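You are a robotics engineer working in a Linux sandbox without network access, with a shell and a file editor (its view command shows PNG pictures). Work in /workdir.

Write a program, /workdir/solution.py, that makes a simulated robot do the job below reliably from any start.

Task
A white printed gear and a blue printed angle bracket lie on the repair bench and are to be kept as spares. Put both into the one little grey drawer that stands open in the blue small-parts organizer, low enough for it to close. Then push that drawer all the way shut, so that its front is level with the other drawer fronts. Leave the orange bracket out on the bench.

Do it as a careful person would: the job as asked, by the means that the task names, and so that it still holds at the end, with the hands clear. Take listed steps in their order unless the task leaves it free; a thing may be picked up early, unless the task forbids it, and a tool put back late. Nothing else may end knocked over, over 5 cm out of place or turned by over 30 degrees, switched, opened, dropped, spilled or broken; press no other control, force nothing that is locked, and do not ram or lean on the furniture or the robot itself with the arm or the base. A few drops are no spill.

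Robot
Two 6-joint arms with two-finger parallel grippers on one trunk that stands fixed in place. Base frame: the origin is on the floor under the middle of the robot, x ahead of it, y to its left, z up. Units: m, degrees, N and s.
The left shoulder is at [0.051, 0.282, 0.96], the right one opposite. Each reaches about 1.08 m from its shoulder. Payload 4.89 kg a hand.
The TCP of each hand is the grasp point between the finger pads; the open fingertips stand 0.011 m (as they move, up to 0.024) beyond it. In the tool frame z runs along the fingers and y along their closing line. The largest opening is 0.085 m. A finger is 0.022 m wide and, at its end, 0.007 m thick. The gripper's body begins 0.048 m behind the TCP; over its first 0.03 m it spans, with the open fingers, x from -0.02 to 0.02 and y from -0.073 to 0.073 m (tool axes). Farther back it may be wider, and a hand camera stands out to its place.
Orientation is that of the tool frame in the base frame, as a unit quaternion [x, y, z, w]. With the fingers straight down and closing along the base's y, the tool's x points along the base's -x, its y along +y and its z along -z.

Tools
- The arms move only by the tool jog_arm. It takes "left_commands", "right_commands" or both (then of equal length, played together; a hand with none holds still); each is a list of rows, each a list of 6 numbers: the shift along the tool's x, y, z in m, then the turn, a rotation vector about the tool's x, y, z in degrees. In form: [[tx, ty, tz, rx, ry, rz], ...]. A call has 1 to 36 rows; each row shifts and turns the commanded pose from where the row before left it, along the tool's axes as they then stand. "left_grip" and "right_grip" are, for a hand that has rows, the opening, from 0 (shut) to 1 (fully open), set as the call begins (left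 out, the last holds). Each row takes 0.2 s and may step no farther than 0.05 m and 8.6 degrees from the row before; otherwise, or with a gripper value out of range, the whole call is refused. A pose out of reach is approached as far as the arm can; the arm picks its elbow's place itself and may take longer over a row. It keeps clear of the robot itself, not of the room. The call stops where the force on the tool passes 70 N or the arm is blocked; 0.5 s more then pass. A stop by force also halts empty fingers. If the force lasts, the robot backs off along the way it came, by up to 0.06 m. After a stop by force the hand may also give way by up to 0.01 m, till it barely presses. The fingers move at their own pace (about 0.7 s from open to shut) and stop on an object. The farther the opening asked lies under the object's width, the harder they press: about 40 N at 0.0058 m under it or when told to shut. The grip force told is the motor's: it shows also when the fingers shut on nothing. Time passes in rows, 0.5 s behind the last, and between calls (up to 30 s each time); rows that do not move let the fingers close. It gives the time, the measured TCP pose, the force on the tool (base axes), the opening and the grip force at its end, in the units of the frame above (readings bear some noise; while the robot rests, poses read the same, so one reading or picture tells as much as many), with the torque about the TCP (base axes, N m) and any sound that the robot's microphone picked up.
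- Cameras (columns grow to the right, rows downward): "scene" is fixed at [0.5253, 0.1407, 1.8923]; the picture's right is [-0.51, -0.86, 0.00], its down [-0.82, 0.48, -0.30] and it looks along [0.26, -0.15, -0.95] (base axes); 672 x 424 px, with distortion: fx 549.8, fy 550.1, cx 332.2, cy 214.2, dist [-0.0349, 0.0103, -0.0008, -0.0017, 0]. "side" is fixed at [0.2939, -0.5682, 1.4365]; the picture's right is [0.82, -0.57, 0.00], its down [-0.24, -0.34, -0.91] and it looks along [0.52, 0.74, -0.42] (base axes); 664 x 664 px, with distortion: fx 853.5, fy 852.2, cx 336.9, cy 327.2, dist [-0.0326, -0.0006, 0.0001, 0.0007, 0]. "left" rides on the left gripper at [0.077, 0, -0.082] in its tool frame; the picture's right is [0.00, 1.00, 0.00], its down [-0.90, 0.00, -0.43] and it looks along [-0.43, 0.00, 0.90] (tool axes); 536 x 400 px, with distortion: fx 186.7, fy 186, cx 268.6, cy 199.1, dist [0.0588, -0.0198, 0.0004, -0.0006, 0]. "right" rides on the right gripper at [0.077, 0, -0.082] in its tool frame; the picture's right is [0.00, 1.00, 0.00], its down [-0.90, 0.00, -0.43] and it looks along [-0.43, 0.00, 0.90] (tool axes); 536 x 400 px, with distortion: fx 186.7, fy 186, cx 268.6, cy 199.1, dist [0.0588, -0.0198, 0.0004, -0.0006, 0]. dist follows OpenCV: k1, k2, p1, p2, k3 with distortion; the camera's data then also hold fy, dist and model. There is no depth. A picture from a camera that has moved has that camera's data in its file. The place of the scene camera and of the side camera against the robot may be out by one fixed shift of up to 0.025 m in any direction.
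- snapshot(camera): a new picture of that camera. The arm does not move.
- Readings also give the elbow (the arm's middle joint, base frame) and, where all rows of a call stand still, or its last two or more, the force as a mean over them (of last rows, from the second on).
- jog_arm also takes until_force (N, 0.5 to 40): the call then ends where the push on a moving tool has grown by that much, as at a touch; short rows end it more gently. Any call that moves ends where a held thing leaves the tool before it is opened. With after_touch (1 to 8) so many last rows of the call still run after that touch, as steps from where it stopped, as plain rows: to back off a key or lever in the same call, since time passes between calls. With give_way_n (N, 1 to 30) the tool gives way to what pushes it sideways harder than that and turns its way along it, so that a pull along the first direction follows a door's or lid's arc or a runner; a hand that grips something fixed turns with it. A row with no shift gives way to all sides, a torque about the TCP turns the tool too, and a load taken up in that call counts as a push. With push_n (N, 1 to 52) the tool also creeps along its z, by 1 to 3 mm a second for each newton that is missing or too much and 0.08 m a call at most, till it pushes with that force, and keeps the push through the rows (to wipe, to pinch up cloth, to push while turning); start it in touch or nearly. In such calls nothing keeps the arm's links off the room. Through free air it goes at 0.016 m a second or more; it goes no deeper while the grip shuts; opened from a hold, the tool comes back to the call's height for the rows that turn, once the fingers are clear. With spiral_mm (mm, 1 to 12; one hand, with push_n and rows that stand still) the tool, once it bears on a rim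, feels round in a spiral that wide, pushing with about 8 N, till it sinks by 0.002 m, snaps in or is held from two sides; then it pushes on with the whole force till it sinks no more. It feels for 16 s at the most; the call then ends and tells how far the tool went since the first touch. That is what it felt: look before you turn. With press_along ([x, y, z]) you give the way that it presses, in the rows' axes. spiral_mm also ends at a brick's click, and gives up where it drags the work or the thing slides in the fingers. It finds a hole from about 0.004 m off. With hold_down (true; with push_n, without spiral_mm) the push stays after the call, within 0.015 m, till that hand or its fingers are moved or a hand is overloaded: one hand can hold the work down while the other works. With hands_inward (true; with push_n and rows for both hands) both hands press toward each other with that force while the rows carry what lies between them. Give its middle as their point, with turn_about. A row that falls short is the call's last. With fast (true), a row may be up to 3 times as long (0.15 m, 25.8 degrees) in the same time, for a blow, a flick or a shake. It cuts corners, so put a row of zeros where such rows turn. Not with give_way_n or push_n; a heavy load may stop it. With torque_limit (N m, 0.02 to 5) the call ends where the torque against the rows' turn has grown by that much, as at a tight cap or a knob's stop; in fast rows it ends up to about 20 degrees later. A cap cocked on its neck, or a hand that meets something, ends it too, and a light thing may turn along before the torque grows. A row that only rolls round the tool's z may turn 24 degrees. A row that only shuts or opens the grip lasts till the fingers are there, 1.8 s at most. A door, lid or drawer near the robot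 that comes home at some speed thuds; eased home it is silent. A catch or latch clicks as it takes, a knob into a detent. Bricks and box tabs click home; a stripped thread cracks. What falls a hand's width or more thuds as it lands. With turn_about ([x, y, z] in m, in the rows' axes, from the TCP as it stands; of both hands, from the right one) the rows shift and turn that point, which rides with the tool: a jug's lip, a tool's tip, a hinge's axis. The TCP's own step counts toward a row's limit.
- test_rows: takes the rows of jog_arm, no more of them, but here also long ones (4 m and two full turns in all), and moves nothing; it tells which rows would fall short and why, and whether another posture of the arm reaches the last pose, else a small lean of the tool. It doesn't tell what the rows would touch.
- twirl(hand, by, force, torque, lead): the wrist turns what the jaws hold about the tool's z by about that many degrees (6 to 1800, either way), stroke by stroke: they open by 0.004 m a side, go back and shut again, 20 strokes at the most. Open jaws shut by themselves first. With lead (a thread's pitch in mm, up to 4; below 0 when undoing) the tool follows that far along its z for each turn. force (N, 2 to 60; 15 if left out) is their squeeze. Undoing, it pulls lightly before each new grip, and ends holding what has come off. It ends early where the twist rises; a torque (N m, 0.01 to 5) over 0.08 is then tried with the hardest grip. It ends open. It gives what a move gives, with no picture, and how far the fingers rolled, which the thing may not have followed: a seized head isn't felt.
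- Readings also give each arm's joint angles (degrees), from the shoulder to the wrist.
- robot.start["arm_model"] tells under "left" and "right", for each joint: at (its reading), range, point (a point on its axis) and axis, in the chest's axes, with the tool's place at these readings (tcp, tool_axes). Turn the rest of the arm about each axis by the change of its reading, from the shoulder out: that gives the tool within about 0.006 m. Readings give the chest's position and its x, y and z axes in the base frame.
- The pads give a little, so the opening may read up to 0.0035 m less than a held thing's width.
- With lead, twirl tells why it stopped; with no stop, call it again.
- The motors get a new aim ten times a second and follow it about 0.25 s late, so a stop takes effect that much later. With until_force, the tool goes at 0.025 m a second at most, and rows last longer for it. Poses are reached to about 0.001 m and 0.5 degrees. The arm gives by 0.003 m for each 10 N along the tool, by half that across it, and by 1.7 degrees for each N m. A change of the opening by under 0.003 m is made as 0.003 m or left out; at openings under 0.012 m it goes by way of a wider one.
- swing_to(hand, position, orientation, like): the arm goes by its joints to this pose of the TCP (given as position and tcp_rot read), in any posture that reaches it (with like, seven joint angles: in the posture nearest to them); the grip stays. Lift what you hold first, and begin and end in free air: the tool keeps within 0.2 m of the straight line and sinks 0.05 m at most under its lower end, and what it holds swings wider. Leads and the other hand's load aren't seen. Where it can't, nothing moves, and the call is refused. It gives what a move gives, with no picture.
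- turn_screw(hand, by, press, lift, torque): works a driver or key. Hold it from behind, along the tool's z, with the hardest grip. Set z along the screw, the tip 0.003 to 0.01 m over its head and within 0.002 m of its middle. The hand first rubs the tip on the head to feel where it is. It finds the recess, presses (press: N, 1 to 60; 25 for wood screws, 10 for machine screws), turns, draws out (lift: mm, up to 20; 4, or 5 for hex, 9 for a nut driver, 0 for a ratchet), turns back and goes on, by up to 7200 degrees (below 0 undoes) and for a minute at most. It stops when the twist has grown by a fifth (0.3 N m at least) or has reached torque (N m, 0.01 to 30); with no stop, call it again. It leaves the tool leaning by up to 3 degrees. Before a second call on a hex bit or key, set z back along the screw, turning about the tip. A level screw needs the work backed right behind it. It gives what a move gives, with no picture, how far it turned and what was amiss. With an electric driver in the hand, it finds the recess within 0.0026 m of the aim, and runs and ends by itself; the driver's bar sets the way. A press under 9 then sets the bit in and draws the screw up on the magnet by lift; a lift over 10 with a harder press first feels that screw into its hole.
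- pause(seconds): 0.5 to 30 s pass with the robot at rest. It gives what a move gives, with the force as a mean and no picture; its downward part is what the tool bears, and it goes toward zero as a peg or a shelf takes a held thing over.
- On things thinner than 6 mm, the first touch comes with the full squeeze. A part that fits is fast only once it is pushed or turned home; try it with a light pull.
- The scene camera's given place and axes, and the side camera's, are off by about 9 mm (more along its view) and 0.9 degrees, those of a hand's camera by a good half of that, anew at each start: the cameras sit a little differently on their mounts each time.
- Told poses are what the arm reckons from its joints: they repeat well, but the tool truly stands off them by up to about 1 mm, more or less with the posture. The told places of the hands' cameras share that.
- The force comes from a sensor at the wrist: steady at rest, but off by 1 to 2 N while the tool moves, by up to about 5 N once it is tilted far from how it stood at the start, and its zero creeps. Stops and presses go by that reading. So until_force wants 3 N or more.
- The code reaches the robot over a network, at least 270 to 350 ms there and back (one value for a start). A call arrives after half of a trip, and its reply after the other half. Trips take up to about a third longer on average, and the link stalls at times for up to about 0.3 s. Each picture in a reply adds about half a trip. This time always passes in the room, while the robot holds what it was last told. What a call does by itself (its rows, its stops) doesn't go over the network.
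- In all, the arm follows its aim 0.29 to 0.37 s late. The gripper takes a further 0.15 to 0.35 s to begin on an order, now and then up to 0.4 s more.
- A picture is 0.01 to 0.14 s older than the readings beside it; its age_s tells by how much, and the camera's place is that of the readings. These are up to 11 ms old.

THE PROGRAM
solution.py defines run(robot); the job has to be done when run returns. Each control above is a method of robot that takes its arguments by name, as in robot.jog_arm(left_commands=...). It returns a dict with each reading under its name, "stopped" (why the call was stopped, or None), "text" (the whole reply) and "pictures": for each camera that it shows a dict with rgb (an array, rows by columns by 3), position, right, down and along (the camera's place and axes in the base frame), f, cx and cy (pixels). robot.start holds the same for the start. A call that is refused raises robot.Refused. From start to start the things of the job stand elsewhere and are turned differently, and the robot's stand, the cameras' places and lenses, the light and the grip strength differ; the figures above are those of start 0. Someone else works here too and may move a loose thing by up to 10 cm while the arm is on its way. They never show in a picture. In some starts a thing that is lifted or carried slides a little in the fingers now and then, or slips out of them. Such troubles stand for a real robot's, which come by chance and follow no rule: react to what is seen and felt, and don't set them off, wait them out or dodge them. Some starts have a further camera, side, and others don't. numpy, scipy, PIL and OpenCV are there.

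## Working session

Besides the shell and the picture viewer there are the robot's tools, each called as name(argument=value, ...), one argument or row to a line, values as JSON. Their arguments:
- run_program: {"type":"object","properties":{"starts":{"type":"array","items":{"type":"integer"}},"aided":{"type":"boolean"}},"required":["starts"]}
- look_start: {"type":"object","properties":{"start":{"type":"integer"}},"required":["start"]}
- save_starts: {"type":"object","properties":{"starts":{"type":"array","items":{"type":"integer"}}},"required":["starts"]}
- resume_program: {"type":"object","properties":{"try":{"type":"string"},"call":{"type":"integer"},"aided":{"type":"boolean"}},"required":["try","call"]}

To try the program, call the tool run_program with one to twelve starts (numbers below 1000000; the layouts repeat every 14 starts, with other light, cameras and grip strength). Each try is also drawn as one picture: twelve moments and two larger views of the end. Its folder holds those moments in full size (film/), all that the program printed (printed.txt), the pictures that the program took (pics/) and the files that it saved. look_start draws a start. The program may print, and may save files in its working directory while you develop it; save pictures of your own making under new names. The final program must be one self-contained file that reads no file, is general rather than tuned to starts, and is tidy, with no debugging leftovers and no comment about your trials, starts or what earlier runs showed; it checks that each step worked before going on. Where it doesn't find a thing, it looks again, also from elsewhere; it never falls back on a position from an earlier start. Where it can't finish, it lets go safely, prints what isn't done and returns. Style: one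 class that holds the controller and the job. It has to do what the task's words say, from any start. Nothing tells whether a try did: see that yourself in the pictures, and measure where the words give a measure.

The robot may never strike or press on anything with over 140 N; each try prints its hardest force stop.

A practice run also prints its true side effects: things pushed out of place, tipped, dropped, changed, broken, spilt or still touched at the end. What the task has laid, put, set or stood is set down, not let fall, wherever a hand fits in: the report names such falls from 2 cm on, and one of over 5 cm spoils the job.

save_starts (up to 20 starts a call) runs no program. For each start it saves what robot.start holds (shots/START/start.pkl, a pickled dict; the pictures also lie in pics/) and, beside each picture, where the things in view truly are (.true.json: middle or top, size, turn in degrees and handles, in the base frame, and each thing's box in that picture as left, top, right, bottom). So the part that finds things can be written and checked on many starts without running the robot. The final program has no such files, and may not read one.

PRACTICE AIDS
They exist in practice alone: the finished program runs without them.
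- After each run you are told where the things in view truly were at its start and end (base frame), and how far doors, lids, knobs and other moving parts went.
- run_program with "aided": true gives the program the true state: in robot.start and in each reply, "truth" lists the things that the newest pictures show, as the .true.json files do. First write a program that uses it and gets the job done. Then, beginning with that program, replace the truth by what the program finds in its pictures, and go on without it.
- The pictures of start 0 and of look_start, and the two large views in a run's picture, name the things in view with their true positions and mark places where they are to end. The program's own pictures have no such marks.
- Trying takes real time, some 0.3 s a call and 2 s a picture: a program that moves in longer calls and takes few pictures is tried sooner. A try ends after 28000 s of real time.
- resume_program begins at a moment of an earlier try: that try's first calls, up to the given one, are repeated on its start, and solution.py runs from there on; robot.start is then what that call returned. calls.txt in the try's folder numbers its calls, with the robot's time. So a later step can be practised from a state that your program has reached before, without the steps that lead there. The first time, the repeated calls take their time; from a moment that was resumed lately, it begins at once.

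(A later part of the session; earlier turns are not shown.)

```bash
cd /workdir; cat > summ.py <<'E'
import json,pickle,glob,sys,numpy as np
for i in map(int,sys.argv[1:]):
    s=pickle.load(open(f'shots/{i}/start.pkl','rb'))
    T={}
    for c in s['pictures']:
        for t in json.load(open(f'shots/{i}/pics/000_{c}.true.json'))['things']:
            T[(t['name'],tuple(t.get('centre',t.get('top'))))]=t
    print('==',i,list(s['pictures']),s['left_position'],s['right_position'],s['chest position'])
    for c,p in s['pictures'].items(): print('   cam',c,p['position'],p['along'],p['rgb'].shape,p['f'])
    for k,t in T.items():
        if any(w in t['name'] for w in ['gear','bracket','spare']):
            print('  ',{a:b for a,b in t.items() if a not in('box',)})
    print('   others',[(k[0],k[1]) for k in T if not any(w in k[0] for w in ['gear','bracket','spare'])])
E
python3 summ.py $(seq 0 15)
```

```text
== 0 ['scene', 'right', 'left', 'side'] [0.4978, 0.2577, 1.2297] [0.4617, -0.1074, 1.195] [0.0002, -0.0001, 0.96]
   cam scene [0.5253 0.1407 1.8923] [ 0.2559 -0.15   -0.955 ] (424, 672, 3) 549.8
   cam right [ 0.384  -0.1078  1.2761] [ 0.4299 -0.     -0.9029] (400, 536, 3) 186.7
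   cam left [0.4201 0.2575 1.3108] [ 4.307e-01 -8.000e-04 -9.025e-01] (400, 536, 3) 186.7
   cam side [ 0.2939 -0.5682  1.4365] [ 0.5209  0.7429 -0.4204] (664, 664, 3) 853.5
   {'name': 'printed gear', 'centre': [0.77, 0.097, 0.909], 'size': [0.049, 0.049, 0.018], 'yaw': 107.0, 'tilt': 0, 'foot_top_z': [0.9, 0.918]}
   {'name': 'spare compartment', 'top': [0.984, 0.196, 0.908], 'size': [0.118, 0.152], 'yaw': -90.0}
   {'name': 'printed bracket', 'centre': [0.761, -0.164, 0.92], 'size': [0.06, 0.04, 0.036], 'yaw': -175.0, 'tilt': 3, 'foot_top_z': [0.9, 0.939]}
   {'name': 'spare drawer', 'centre': [0.997, 0.196, 0.925], 'handles': [[0.876, 0.196, 0.927]], 'moves': 'slides', 'axis': [-1.0, 0.0, 0.0], 'now': 0.13, 'shut_open': [0.0, 0.16]}
   {'name': 'printed bracket', 'centre': [0.7, -0.1, 0.918], 'size': [0.06, 0.04, 0.036], 'yaw': 180.0, 'tilt': 0, 'foot_top_z': [0.9, 0.936]}
   others [('new brass nozzle', (0.69, -0.14, 0.904)), ('wire brush', (0.693, -0.283, 0.918)), ('pliers', (0.718, 0.342, 0.908)), ('worn brass nozzle', (0.8, -0.22, 0.974))]
== 1 ['scene', 'right', 'left', 'side'] [0.4894, 0.5302, 1.1894] [0.4742, 0.0042, 1.1558] [0.0, -0.0, 0.96]
   cam scene [-0.0619  0.8285  2.0557] [ 0.2003 -0.2855 -0.9372] (424, 672, 3) 324.3
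   cam right [0.3978 0.004  1.2369] [ 0.4322 -0.     -0.9017] (400, 536, 3) 186.7
   cam left [0.4129 0.53   1.2707] [ 4.304e-01 -6.000e-04 -9.026e-01] (400, 536, 3) 186.7
   cam side [-0.7383  0.3797  1.4749] [ 0.8924  0.1783 -0.4145] (664, 664, 3) 501.8
   {'name': 'printed gear', 'centre': [-0.014, 0.67, 0.909], 'size': [0.049, 0.049, 0.018], 'yaw': 66.0, 'tilt': 0, 'foot_top_z': [0.9, 0.918]}
   {'name': 'spare compartment', 'top': [0.004, 0.984, 0.908], 'size': [0.118, 0.152], 'yaw': 0.0}
   {'name': 'printed bracket', 'centre': [0.276, 0.68, 0.918], 'size': [0.06, 0.04, 0.036], 'yaw': -151.0, 'tilt': 0, 'foot_top_z': [0.9, 0.936]}
   {'name': 'spare drawer', 'centre': [0.004, 0.997, 0.925], 'handles': [[0.004, 0.876, 0.927]], 'moves': 'slides', 'axis': [0.0, -1.0, 0.0], 'now': 0.13, 'shut_open': [0.0, 0.16]}
   {'name': 'printed bracket', 'centre': [0.189, 0.7, 0.918], 'size': [0.06, 0.04, 0.036], 'yaw': -90.0, 'tilt': 0, 'foot_top_z': [0.9, 0.936]}
   others [('wire brush', (0.483, 0.693, 0.918)), ('worn brass nozzle', (0.42, 0.8, 0.974)), ('new brass nozzle', (0.34, 0.69, 0.904)), ('ball bearing', (0.68, 0.7, 0.903)), ('belt pulley', (0.76, 0.67, 0.908))]
== 2 ['scene', 'right', 'left', 'side'] [0.3809, 0.073, 1.2735] [0.4831, -0.2844, 1.2588] [0.0001, 0.0001, 0.96]
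   cam scene [ 0.7081 -0.3608  1.925 ] [-0.0256  0.2783 -0.9602] (424, 672, 3) 485.5
   cam right [ 0.4056 -0.2844  1.3398] [ 0.4295 -0.0014 -0.9031] (400, 536, 3) 186.7
   cam left [0.3033 0.0735 1.3545] [ 0.4304 -0.0017 -0.9026] (400, 536, 3) 186.7
   cam side [ 0.7862 -0.9789  1.2604] [-0.1415  0.9667 -0.2131] (664, 664, 3) 658.8
   {'name': 'printed gear', 'centre': [0.722, -0.112, 0.909], 'size': [0.049, 0.049, 0.018], 'yaw': 156.0, 'tilt': 0, 'foot_top_z': [0.9, 0.918]}
   {'name': 'spare compartment', 'top': [0.984, -0.054, 0.908], 'size': [0.118, 0.152], 'yaw': -90.0}
   {'name': 'printed bracket', 'centre': [0.627, -0.329, 0.918], 'size': [0.06, 0.04, 0.036], 'yaw': 41.0, 'tilt': 0, 'foot_top_z': [0.9, 0.936]}
   {'name': 'spare drawer', 'centre': [0.997, -0.054, 0.925], 'handles': [[0.876, -0.054, 0.927]], 'moves': 'slides', 'axis': [-1.0, 0.0, 0.0], 'now': 0.13, 'shut_open': [0.0, 0.16]}
   {'name': 'printed bracket', 'centre': [0.7, -0.435, 0.918], 'size': [0.06, 0.04, 0.036], 'yaw': 180.0, 'tilt': 0, 'foot_top_z': [0.9, 0.936]}
   others [('new brass nozzle', (0.69, -0.39, 0.904))]
== 3 ['scene', 'right', 'left', 'side'] [0.466, 0.0893, 1.1806] [0.479, -0.2911, 1.2246] [0.0001, -0.0002, 0.9598]
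   cam scene [ 0.8416 -0.4219  1.8411] [-0.1365  0.4407 -0.8872] (424, 672, 3) 549.8
   cam right [ 0.4019 -0.2919  1.3054] [ 0.4311  0.002  -0.9023] (400, 536, 3) 186.7
   cam left [0.3884 0.0886 1.2616] [ 0.4314  0.0016 -0.9021] (400, 536, 3) 186.7
   cam side [ 0.3129 -0.7049  1.364 ] [ 0.5025  0.7899 -0.3515] (664, 664, 3) 863.5
   {'name': 'printed gear', 'centre': [0.701, -0.198, 0.909], 'size': [0.049, 0.049, 0.018], 'yaw': -38.0, 'tilt': 0, 'foot_top_z': [0.9, 0.918]}
   {'name': 'spare compartment', 'top': [1.034, -0.054, 0.908], 'size': [0.118, 0.152], 'yaw': -90.0}
   {'name': 'printed bracket', 'centre': [0.803, -0.193, 0.918], 'size': [0.06, 0.04, 0.036], 'yaw': -121.0, 'tilt': 0, 'foot_top_z': [0.9, 0.936]}
   {'name': 'spare drawer', 'centre': [1.047, -0.054, 0.925], 'handles': [[0.926, -0.054, 0.927]], 'moves': 'slides', 'axis': [-1.0, 0.0, 0.0], 'now': 0.13, 'shut_open': [0.0, 0.16]}
   {'name': 'printed bracket', 'centre': [0.75, -0.434, 0.918], 'size': [0.06, 0.04, 0.036], 'yaw': -180.0, 'tilt': 0, 'foot_top_z': [0.9, 0.936]}
   others [('pliers', (0.768, 0.093, 0.908))]
== 4 ['scene', 'right', 'left', 'side'] [0.5451, 0.3011, 1.2071] [0.4653, -0.0937, 1.1862] [0.0, -0.0001, 0.9599]
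   cam scene [0.7802 0.3334 1.8684] [-0.1265 -0.3517 -0.9275] (424, 672, 3) 549.8
   cam right [ 0.3892 -0.0935  1.2674] [ 4.301e-01 -3.000e-04 -9.027e-01] (400, 536, 3) 186.7
   cam left [0.4687 0.3012 1.2884] [ 4.299e-01 -4.000e-04 -9.029e-01] (400, 536, 3) 186.7
   cam side [-0.0959  0.8836  1.4519] [ 0.6318 -0.7179 -0.2923] (664, 664, 3) 863.5
   {'name': 'printed gear', 'centre': [0.603, 0.037, 0.909], 'size': [0.049, 0.049, 0.018], 'yaw': 14.0, 'tilt': 0, 'foot_top_z': [0.9, 0.918]}
   {'name': 'spare compartment', 'top': [0.934, 0.146, 0.908], 'size': [0.118, 0.152], 'yaw': -90.0}
   {'name': 'printed bracket', 'centre': [0.698, 0.0, 0.918], 'size': [0.06, 0.04, 0.036], 'yaw': 69.0, 'tilt': 0, 'foot_top_z': [0.9, 0.936]}
   {'name': 'spare drawer', 'centre': [0.947, 0.146, 0.925], 'handles': [[0.826, 0.146, 0.927]], 'moves': 'slides', 'axis': [-1.0, 0.0, 0.0], 'now': 0.13, 'shut_open': [0.0, 0.16]}
   {'name': 'printed bracket', 'centre': [0.62, -0.1, 0.918], 'size': [0.06, 0.04, 0.036], 'yaw': 180.0, 'tilt': 0, 'foot_top_z': [0.9, 0.936]}
   others [('pliers', (0.668, 0.292, 0.908)), ('wire brush', (0.643, -0.333, 0.918)), ('cross screwdriver', (0.65, 0.55, 0.915))]
== 5 ['scene', 'right', 'left', 'side'] [0.4599, 0.1159, 1.2202] [0.5766, -0.3765, 1.1785] [0.0, 0.0, 0.9601]
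   cam scene [ 0.7035 -0.0425  1.8977] [-0.0903 -0.1489 -0.9847] (424, 672, 3) 460.8
   cam right [ 0.4996 -0.3753  1.2592] [ 0.4292 -0.0017 -0.9032] (400, 536, 3) 186.7
   cam left [0.3832 0.1169 1.3013] [ 4.287e-01 -2.000e-04 -9.034e-01] (400, 536, 3) 186.7
   cam side [0.2663 0.831  1.5595] [ 0.36   -0.8471 -0.3909] (664, 664, 3) 863.5
   {'name': 'printed gear', 'centre': [0.729, -0.127, 0.909], 'size': [0.049, 0.049, 0.018], 'yaw': 66.0, 'tilt': 0, 'foot_top_z': [0.9, 0.918]}
   {'name': 'spare compartment', 'top': [0.934, -0.054, 0.908], 'size': [0.118, 0.152], 'yaw': -90.0}
   {'name': 'printed bracket', 'centre': [0.644, -0.144, 0.918], 'size': [0.06, 0.04, 0.036], 'yaw': -119.0, 'tilt': 0, 'foot_top_z': [0.9, 0.936]}
   {'name': 'spare drawer', 'centre': [0.947, -0.054, 0.925], 'handles': [[0.826, -0.054, 0.927]], 'moves': 'slides', 'axis': [-1.0, 0.0, 0.0], 'now': 0.13, 'shut_open': [0.0, 0.16]}
   {'name': 'printed bracket', 'centre': [0.698, -0.3, 0.918], 'size': [0.06, 0.04, 0.036], 'yaw': 180.0, 'tilt': 0, 'foot_top_z': [0.9, 0.936]}
   others [('wire brush', (0.643, -0.533, 0.918)), ('pliers', (0.668, 0.092, 0.908)), ('cross screwdriver', (0.65, 0.35, 0.915))]
== 6 ['scene', 'right', 'left', 'side'] [0.4837, 0.2828, 1.2235] [0.3788, -0.0861, 1.2717] [-0.0001, 0.0001, 0.9601]
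   cam scene [ 0.9333 -0.0623  2.0126] [-0.2239  0.2197 -0.9495] (424, 672, 3) 537.9
   cam right [ 0.3026 -0.0861  1.3526] [ 4.307e-01 -9.000e-04 -9.026e-01] (400, 536, 3) 186.7
   cam left [0.4074 0.2831 1.3047] [ 0.4311 -0.001  -0.9023] (400, 536, 3) 186.7
   cam side [0.2606 0.8236 1.3089] [ 0.5818 -0.7776 -0.2384] (664, 664, 3) 678.0
   {'name': 'printed gear', 'centre': [0.833, 0.243, 0.909], 'size': [0.049, 0.049, 0.018], 'yaw': 92.0, 'tilt': 0, 'foot_top_z': [0.9, 0.918]}
   {'name': 'spare compartment', 'top': [1.084, 0.296, 0.908], 'size': [0.118, 0.152], 'yaw': -90.0}
   {'name': 'printed bracket', 'centre': [0.8, -0.149, 0.918], 'size': [0.06, 0.04, 0.036], 'yaw': 173.0, 'tilt': 0, 'foot_top_z': [0.9, 0.936]}
   {'name': 'spare drawer', 'centre': [1.097, 0.296, 0.925], 'handles': [[0.976, 0.296, 0.927]], 'moves': 'slides', 'axis': [-1.0, 0.0, 0.0], 'now': 0.13, 'shut_open': [0.0, 0.16]}
   others []
== 7 ['scene', 'right', 'left', 'side'] [0.3624, 0.138, 1.2771] [0.497, -0.2598, 1.2416] [-0.0001, 0.0, 0.9602]
   cam scene [ 0.8348 -0.457   1.9412] [-0.1479  0.4271 -0.892 ] (424, 672, 3) 449.7
   cam right [ 0.4195 -0.259   1.3226] [ 0.4302 -0.0018 -0.9027] (400, 536, 3) 186.7
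   cam left [0.2851 0.1389 1.358 ] [ 0.4312 -0.0015 -0.9023] (400, 536, 3) 186.7
   cam side [0.2033 0.5684 1.3149] [ 0.54   -0.803  -0.2521] (664, 664, 3) 723.1
   {'name': 'printed gear', 'centre': [0.765, 0.002, 0.909], 'size': [0.049, 0.049, 0.018], 'yaw': 166.0, 'tilt': 0, 'foot_top_z': [0.9, 0.918]}
   {'name': 'spare compartment', 'top': [1.034, -0.054, 0.908], 'size': [0.118, 0.152], 'yaw': -90.0}
   {'name': 'printed bracket', 'centre': [0.677, -0.371, 0.918], 'size': [0.06, 0.04, 0.036], 'yaw': -157.0, 'tilt': 0, 'foot_top_z': [0.9, 0.936]}
   {'name': 'spare drawer', 'centre': [1.047, -0.054, 0.925], 'handles': [[0.926, -0.054, 0.927]], 'moves': 'slides', 'axis': [-1.0, 0.0, 0.0], 'now': 0.13, 'shut_open': [0.0, 0.16]}
   {'name': 'printed bracket', 'centre': [0.678, -0.3, 0.918], 'size': [0.06, 0.04, 0.036], 'yaw': 180.0, 'tilt': 0, 'foot_top_z': [0.9, 0.936]}
   others []
== 8 ['scene', 'right', 'left', 'side'] [0.4594, 0.1168, 1.2056] [0.5185, -0.2144, 1.2048] [0.0001, 0.0001, 0.9601]
   cam scene [ 0.4125 -0.0666  1.8488] [ 0.3436 -0.0109 -0.9391] (424, 672, 3) 399.3
   cam right [ 0.4406 -0.2143  1.2856] [ 0.4289 -0.0034 -0.9033] (400, 536, 3) 186.7
   cam left [0.3823 0.1174 1.2867] [ 0.4286 -0.0036 -0.9036] (400, 536, 3) 186.7
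   cam side [ 0.1133 -0.5696  1.2747] [ 0.6456  0.7275 -0.2324] (664, 664, 3) 863.5
   {'name': 'printed gear', 'centre': [0.625, -0.071, 0.909], 'size': [0.049, 0.049, 0.018], 'yaw': 139.0, 'tilt': 0, 'foot_top_z': [0.9, 0.918]}
   {'name': 'spare compartment', 'top': [0.934, -0.004, 0.908], 'size': [0.118, 0.152], 'yaw': -90.0}
   {'name': 'printed bracket', 'centre': [0.717, -0.164, 0.918], 'size': [0.06, 0.04, 0.036], 'yaw': -140.0, 'tilt': 0, 'foot_top_z': [0.9, 0.936]}
   {'name': 'spare drawer', 'centre': [0.947, -0.004, 0.925], 'handles': [[0.826, -0.004, 0.927]], 'moves': 'slides', 'axis': [-1.0, 0.0, 0.0], 'now': 0.13, 'shut_open': [0.0, 0.16]}
   {'name': 'printed bracket', 'centre': [0.697, -0.25, 0.918], 'size': [0.06, 0.04, 0.036], 'yaw': 180.0, 'tilt': 0, 'foot_top_z': [0.9, 0.936]}
   others [('new brass nozzle', (0.64, -0.34, 0.904)), ('pliers', (0.668, 0.142, 0.908)), ('wire brush', (0.643, -0.483, 0.918))]
== 9 ['scene', 'right', 'left', 'side'] [0.4445, 0.1657, 1.2084] [0.5136, -0.2261, 1.1809] [0.0, -0.0001, 0.9599]
   cam scene [ 0.4788 -0.0859  1.8624] [ 0.2933 -0.0076 -0.956 ] (424, 672, 3) 372.6
   cam right [ 0.4363 -0.2263  1.2621] [ 4.300e-01  3.000e-04 -9.028e-01] (400, 536, 3) 186.7
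   cam left [0.3672 0.1655 1.2894] [ 4.305e-01 -1.000e-04 -9.026e-01] (400, 536, 3) 186.7
   cam side [0.8865 0.6925 1.4074] [-0.2446 -0.8931 -0.3776] (664, 664, 3) 610.0
   {'name': 'printed gear', 'centre': [0.638, -0.076, 0.909], 'size': [0.049, 0.049, 0.018], 'yaw': -28.0, 'tilt': 0, 'foot_top_z': [0.9, 0.918]}
   {'name': 'spare compartment', 'top': [0.984, -0.054, 0.908], 'size': [0.118, 0.152], 'yaw': -90.0}
   {'name': 'printed bracket', 'centre': [0.692, -0.161, 0.918], 'size': [0.06, 0.04, 0.036], 'yaw': -169.0, 'tilt': 0, 'foot_top_z': [0.9, 0.936]}
   {'name': 'spare drawer', 'centre': [0.997, -0.054, 0.925], 'handles': [[0.876, -0.054, 0.927]], 'moves': 'slides', 'axis': [-1.0, 0.0, 0.0], 'now': 0.13, 'shut_open': [0.0, 0.16]}
   {'name': 'printed bracket', 'centre': [0.732, -0.3, 0.918], 'size': [0.06, 0.04, 0.036], 'yaw': 180.0, 'tilt': 0, 'foot_top_z': [0.9, 0.936]}
   others [('pliers', (0.718, 0.092, 0.908)), ('wire brush', (0.693, -0.533, 0.918)), ('cross screwdriver', (0.7, 0.35, 0.915))]
== 10 ['scene', 'right', 'left', 'side'] [0.3785, 0.0855, 1.242] [0.423, -0.2147, 1.2835] [0.0001, -0.0001, 0.9599]
   cam scene [ 0.6059 -0.0668  1.9364] [ 0.0212 -0.0127 -0.9997] (424, 672, 3) 479.2
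   cam right [ 0.3461 -0.2159  1.3644] [ 4.305e-01 -4.000e-04 -9.025e-01] (400, 536, 3) 186.7
   cam left [0.3012 0.0849 1.3232] [ 4.306e-01 -7.000e-04 -9.025e-01] (400, 536, 3) 186.7
   cam side [0.7405 0.6523 1.4275] [-0.0871 -0.9076 -0.4106] (664, 664, 3) 549.4
   {'name': 'printed gear', 'centre': [0.628, -0.05, 0.909], 'size': [0.049, 0.049, 0.018], 'yaw': -86.0, 'tilt': 0, 'foot_top_z': [0.9, 0.918]}
   {'name': 'spare compartment', 'top': [0.984, -0.004, 0.908], 'size': [0.118, 0.152], 'yaw': -90.0}
   {'name': 'printed bracket', 'centre': [0.742, -0.304, 0.918], 'size': [0.06, 0.04, 0.036], 'yaw': -79.0, 'tilt': 0, 'foot_top_z': [0.9, 0.936]}
   {'name': 'spare drawer', 'centre': [0.997, -0.004, 0.925], 'handles': [[0.876, -0.004, 0.927]], 'moves': 'slides', 'axis': [-1.0, 0.0, 0.0], 'now': 0.13, 'shut_open': [0.0, 0.16]}
   {'name': 'printed bracket', 'centre': [0.661, -0.25, 0.918], 'size': [0.06, 0.04, 0.036], 'yaw': 180.0, 'tilt': 0, 'foot_top_z': [0.9, 0.936]}
   others []
== 11 ['scene', 'right', 'left', 'side'] [0.3566, 0.1542, 1.2781] [0.5245, -0.1986, 1.1801] [0.0001, 0.0, 0.9601]
   cam scene [ 0.6036 -0.0304  1.9391] [ 0.0498  0.0521 -0.9974] (424, 672, 3) 477.4
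   cam right [ 0.4473 -0.1977  1.2612] [ 0.4313 -0.0023 -0.9022] (400, 536, 3) 186.7
   cam left [0.2796 0.155  1.3596] [ 0.4306 -0.0019 -0.9026] (400, 536, 3) 186.7
   cam side [0.451  0.7342 1.3723] [ 0.2831 -0.912  -0.297 ] (664, 664, 3) 748.8
   {'name': 'printed gear', 'centre': [0.659, -0.075, 0.909], 'size': [0.049, 0.049, 0.018], 'yaw': 149.0, 'tilt': 0, 'foot_top_z': [0.9, 0.918]}
   {'name': 'spare compartment', 'top': [0.984, -0.004, 0.908], 'size': [0.118, 0.152], 'yaw': -90.0}
   {'name': 'printed bracket', 'centre': [0.754, -0.086, 0.918], 'size': [0.06, 0.04, 0.036], 'yaw': 157.0, 'tilt': 0, 'foot_top_z': [0.9, 0.936]}
   {'name': 'spare drawer', 'centre': [0.997, -0.004, 0.925], 'handles': [[0.876, -0.004, 0.927]], 'moves': 'slides', 'axis': [-1.0, 0.0, 0.0], 'now': 0.13, 'shut_open': [0.0, 0.16]}
   {'name': 'printed bracket', 'centre': [0.66, -0.25, 0.918], 'size': [0.06, 0.04, 0.036], 'yaw': 180.0, 'tilt': 0, 'foot_top_z': [0.9, 0.936]}
   others [('new brass nozzle', (0.69, -0.34, 0.904)), ('wire brush', (0.693, -0.483, 0.918))]
== 12 ['scene', 'right', 'left', 'side'] [0.4615, 0.1095, 1.1968] [0.5166, -0.2181, 1.2049] [0.0, 0.0002, 0.9599]
   cam scene [ 0.4371 -0.0832  1.8726] [ 0.329   0.006  -0.9443] (424, 672, 3) 376.4
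   cam right [ 0.4408 -0.218   1.2855] [ 4.291e-01  3.000e-04 -9.032e-01] (400, 536, 3) 186.7
   cam left [0.3856 0.1097 1.2779] [ 4.300e-01 -7.000e-04 -9.029e-01] (400, 536, 3) 186.7
   cam side [0.9331 0.6872 1.3793] [-0.2673 -0.8932 -0.3616] (664, 664, 3) 661.1
   {'name': 'printed gear', 'centre': [0.712, -0.177, 0.909], 'size': [0.049, 0.049, 0.018], 'yaw': -1.0, 'tilt': 0, 'foot_top_z': [0.9, 0.918]}
   {'name': 'spare compartment', 'top': [0.984, -0.004, 0.908], 'size': [0.118, 0.152], 'yaw': -90.0}
   {'name': 'printed bracket', 'centre': [0.622, -0.162, 0.918], 'size': [0.06, 0.04, 0.036], 'yaw': -63.0, 'tilt': 0, 'foot_top_z': [0.9, 0.936]}
   {'name': 'spare drawer', 'centre': [0.997, -0.004, 0.925], 'handles': [[0.876, -0.004, 0.927]], 'moves': 'slides', 'axis': [-1.0, 0.0, 0.0], 'now': 0.13, 'shut_open': [0.0, 0.16]}
   {'name': 'printed bracket', 'centre': [0.656, -0.25, 0.918], 'size': [0.06, 0.04, 0.036], 'yaw': 180.0, 'tilt': 0, 'foot_top_z': [0.9, 0.936]}
   others [('pliers', (0.718, 0.142, 0.908)), ('wire brush', (0.693, -0.483, 0.918))]
== 13 ['scene', 'right', 'left', 'side'] [0.4077, 0.5125, 1.267] [0.3857, 0.0424, 1.1844] [-0.0, 0.0, 0.9601]
   cam scene [0.6335 0.2475 1.9473] [-0.1479  0.1938 -0.9698] (424, 672, 3) 549.8
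   cam right [0.3092 0.042  1.2653] [ 4.297e-01  2.000e-04 -9.030e-01] (400, 536, 3) 186.7
   cam left [0.333  0.5118 1.3438] [ 0.4305  0.0018 -0.9026] (400, 536, 3) 186.7
   cam side [ 0.6752 -0.382   1.3749] [-0.2682  0.9205 -0.2841] (664, 664, 3) 863.5
   {'name': 'printed gear', 'centre': [0.525, 0.568, 0.909], 'size': [0.049, 0.049, 0.018], 'yaw': 158.0, 'tilt': 0, 'foot_top_z': [0.9, 0.918]}
   {'name': 'spare compartment', 'top': [0.663, 0.728, 0.908], 'size': [0.118, 0.152], 'yaw': -45.0}
   {'name': 'printed bracket', 'centre': [0.494, 0.449, 0.918], 'size': [0.06, 0.04, 0.036], 'yaw': 46.0, 'tilt': 0, 'foot_top_z': [0.9, 0.936]}
   {'name': 'spare drawer', 'centre': [0.673, 0.738, 0.925], 'handles': [[0.587, 0.652, 0.927]], 'moves': 'slides', 'axis': [-0.71, -0.71, 0.0], 'now': 0.13, 'shut_open': [0.0, 0.16]}
   {'name': 'printed bracket', 'centre': [0.607, 0.325, 0.918], 'size': [0.06, 0.04, 0.036], 'yaw': -135.0, 'tilt': 0, 'foot_top_z': [0.9, 0.936]}
   others [('pliers', (0.372, 0.644, 0.908))]
== 14 ['scene', 'right', 'left', 'side'] [0.4942, 0.264, 1.2064] [0.4571, -0.1278, 1.2089] [0.0001, 0.0, 0.9599]
   cam scene [ 0.5129 -0.0218  1.8947] [ 0.3226  0.0274 -0.9461] (424, 672, 3) 456.3
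   cam right [ 0.3808 -0.1266  1.2898] [ 0.4318 -0.0022 -0.902 ] (400, 536, 3) 186.7
   cam left [0.4183 0.2645 1.2878] [ 0.4301 -0.0016 -0.9028] (400, 536, 3) 186.7
   cam side [0.2241 0.6159 1.3677] [ 0.6049 -0.729  -0.3204] (664, 664, 3) 661.2
   {'name': 'printed gear', 'centre': [0.77, 0.097, 0.909], 'size': [0.049, 0.049, 0.018], 'yaw': 107.0, 'tilt': 0, 'foot_top_z': [0.9, 0.918]}
   {'name': 'spare compartment', 'top': [0.984, 0.196, 0.908], 'size': [0.118, 0.152], 'yaw': -90.0}
   {'name': 'printed bracket', 'centre': [0.761, -0.164, 0.92], 'size': [0.06, 0.04, 0.036], 'yaw': -175.0, 'tilt': 3, 'foot_top_z': [0.9, 0.939]}
   {'name': 'spare drawer', 'centre': [0.997, 0.196, 0.925], 'handles': [[0.876, 0.196, 0.927]], 'moves': 'slides', 'axis': [-1.0, 0.0, 0.0], 'now': 0.13, 'shut_open': [0.0, 0.16]}
   {'name': 'printed bracket', 'centre': [0.7, -0.1, 0.918], 'size': [0.06, 0.04, 0.036], 'yaw': 180.0, 'tilt': 0, 'foot_top_z': [0.9, 0.936]}
   others [('pliers', (0.718, 0.342, 0.908)), ('wire brush', (0.693, -0.283, 0.918))]
== 15 ['scene', 'right', 'left', 'side'] [0.2922, 0.7676, 1.2747] [0.3864, 0.0372, 1.1858] [-0.0001, -0.0001, 0.96]
   cam scene [0.0254 0.4659 2.0904] [ 0.1301  0.0508 -0.9902] (424, 672, 3) 440.6
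   cam right [0.3102 0.0366 1.2665] [ 4.304e-01 -3.000e-04 -9.026e-01] (400, 536, 3) 186.7
   cam left [0.2156 0.7668 1.3558] [ 4.294e-01  9.000e-04 -9.031e-01] (400, 536, 3) 186.7
   cam side [ 0.7896 -0.1266  1.4999] [-0.6675  0.6344 -0.3898] (664, 664, 3) 843.1
   {'name': 'printed gear', 'centre': [-0.014, 0.67, 0.909], 'size': [0.049, 0.049, 0.018], 'yaw': 66.0, 'tilt': 0, 'foot_top_z': [0.9, 0.918]}
   {'name': 'spare compartment', 'top': [0.004, 0.984, 0.908], 'size': [0.118, 0.152], 'yaw': 0.0}
   {'name': 'printed bracket', 'centre': [0.276, 0.68, 0.918], 'size': [0.06, 0.04, 0.036], 'yaw': -151.0, 'tilt': 0, 'foot_top_z': [0.9, 0.936]}
   {'name': 'spare drawer', 'centre': [0.004, 0.997, 0.925], 'handles': [[0.004, 0.876, 0.927]], 'moves': 'slides', 'axis': [0.0, -1.0, 0.0], 'now': 0.13, 'shut_open': [0.0, 0.16]}
   {'name': 'printed bracket', 'centre': [0.189, 0.7, 0.918], 'size': [0.06, 0.04, 0.036], 'yaw': -90.0, 'tilt': 0, 'foot_top_z': [0.9, 0.936]}
   others [('worn brass nozzle', (0.42, 0.8, 0.974)), ('new brass nozzle', (0.34, 0.69, 0.904)), ('wire brush', (0.483, 0.693, 0.918))]
```

```bash
cd /workdir; mkdir -p v; cat > mont.py <<'E'
import cv2,sys,numpy as np
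def mont(files,out,cols,w=None,h=None,labels=None):
    ims=[cv2.imread(f) if isinstance(f,str) else f for f in files]
    w=w or max(i.shape[1] for i in ims); h=h or max(i.shape[0] for i in ims)
    rows=(len(ims)+cols-1)//cols
    M=np.zeros((rows*h,cols*w,3),np.uint8)
    for k,im in enumerate(ims):
        s=min(w/im.shape[1],h/im.shape[0])
        im=cv2.resize(im,(int(im.shape[1]*s),int(im.shape[0]*s)),interpolation=cv2.INTER_AREA if s<1 else cv2.INTER_CUBIC)
        if labels: cv2.putText(im,str(labels[k]),(5,20),0,0.6,(0,255,255),2)
        M[k//cols*h:k//cols*h+im.shape[0],k%cols*w:k%cols*w+im.shape[1]]=im
    cv2.imwrite(out,M)
E
python3 -c "
from mont import *
mont([f'shots/{i}/pics/000_scene.png' for i in range(0,6)],'v/sc0.png',2,800,560,list(range(0,6)))
mont([f'shots/{i}/pics/000_scene.png' for i in range(6,12)],'v/sc1.png',2,800,560,list(range(6,12)))
mont([f'shots/{i}/pics/000_scene.png' for i in range(12,18)],'v/sc2.png',2,800,560,list(range(12,18)))
"
```

```text
(no output)
```

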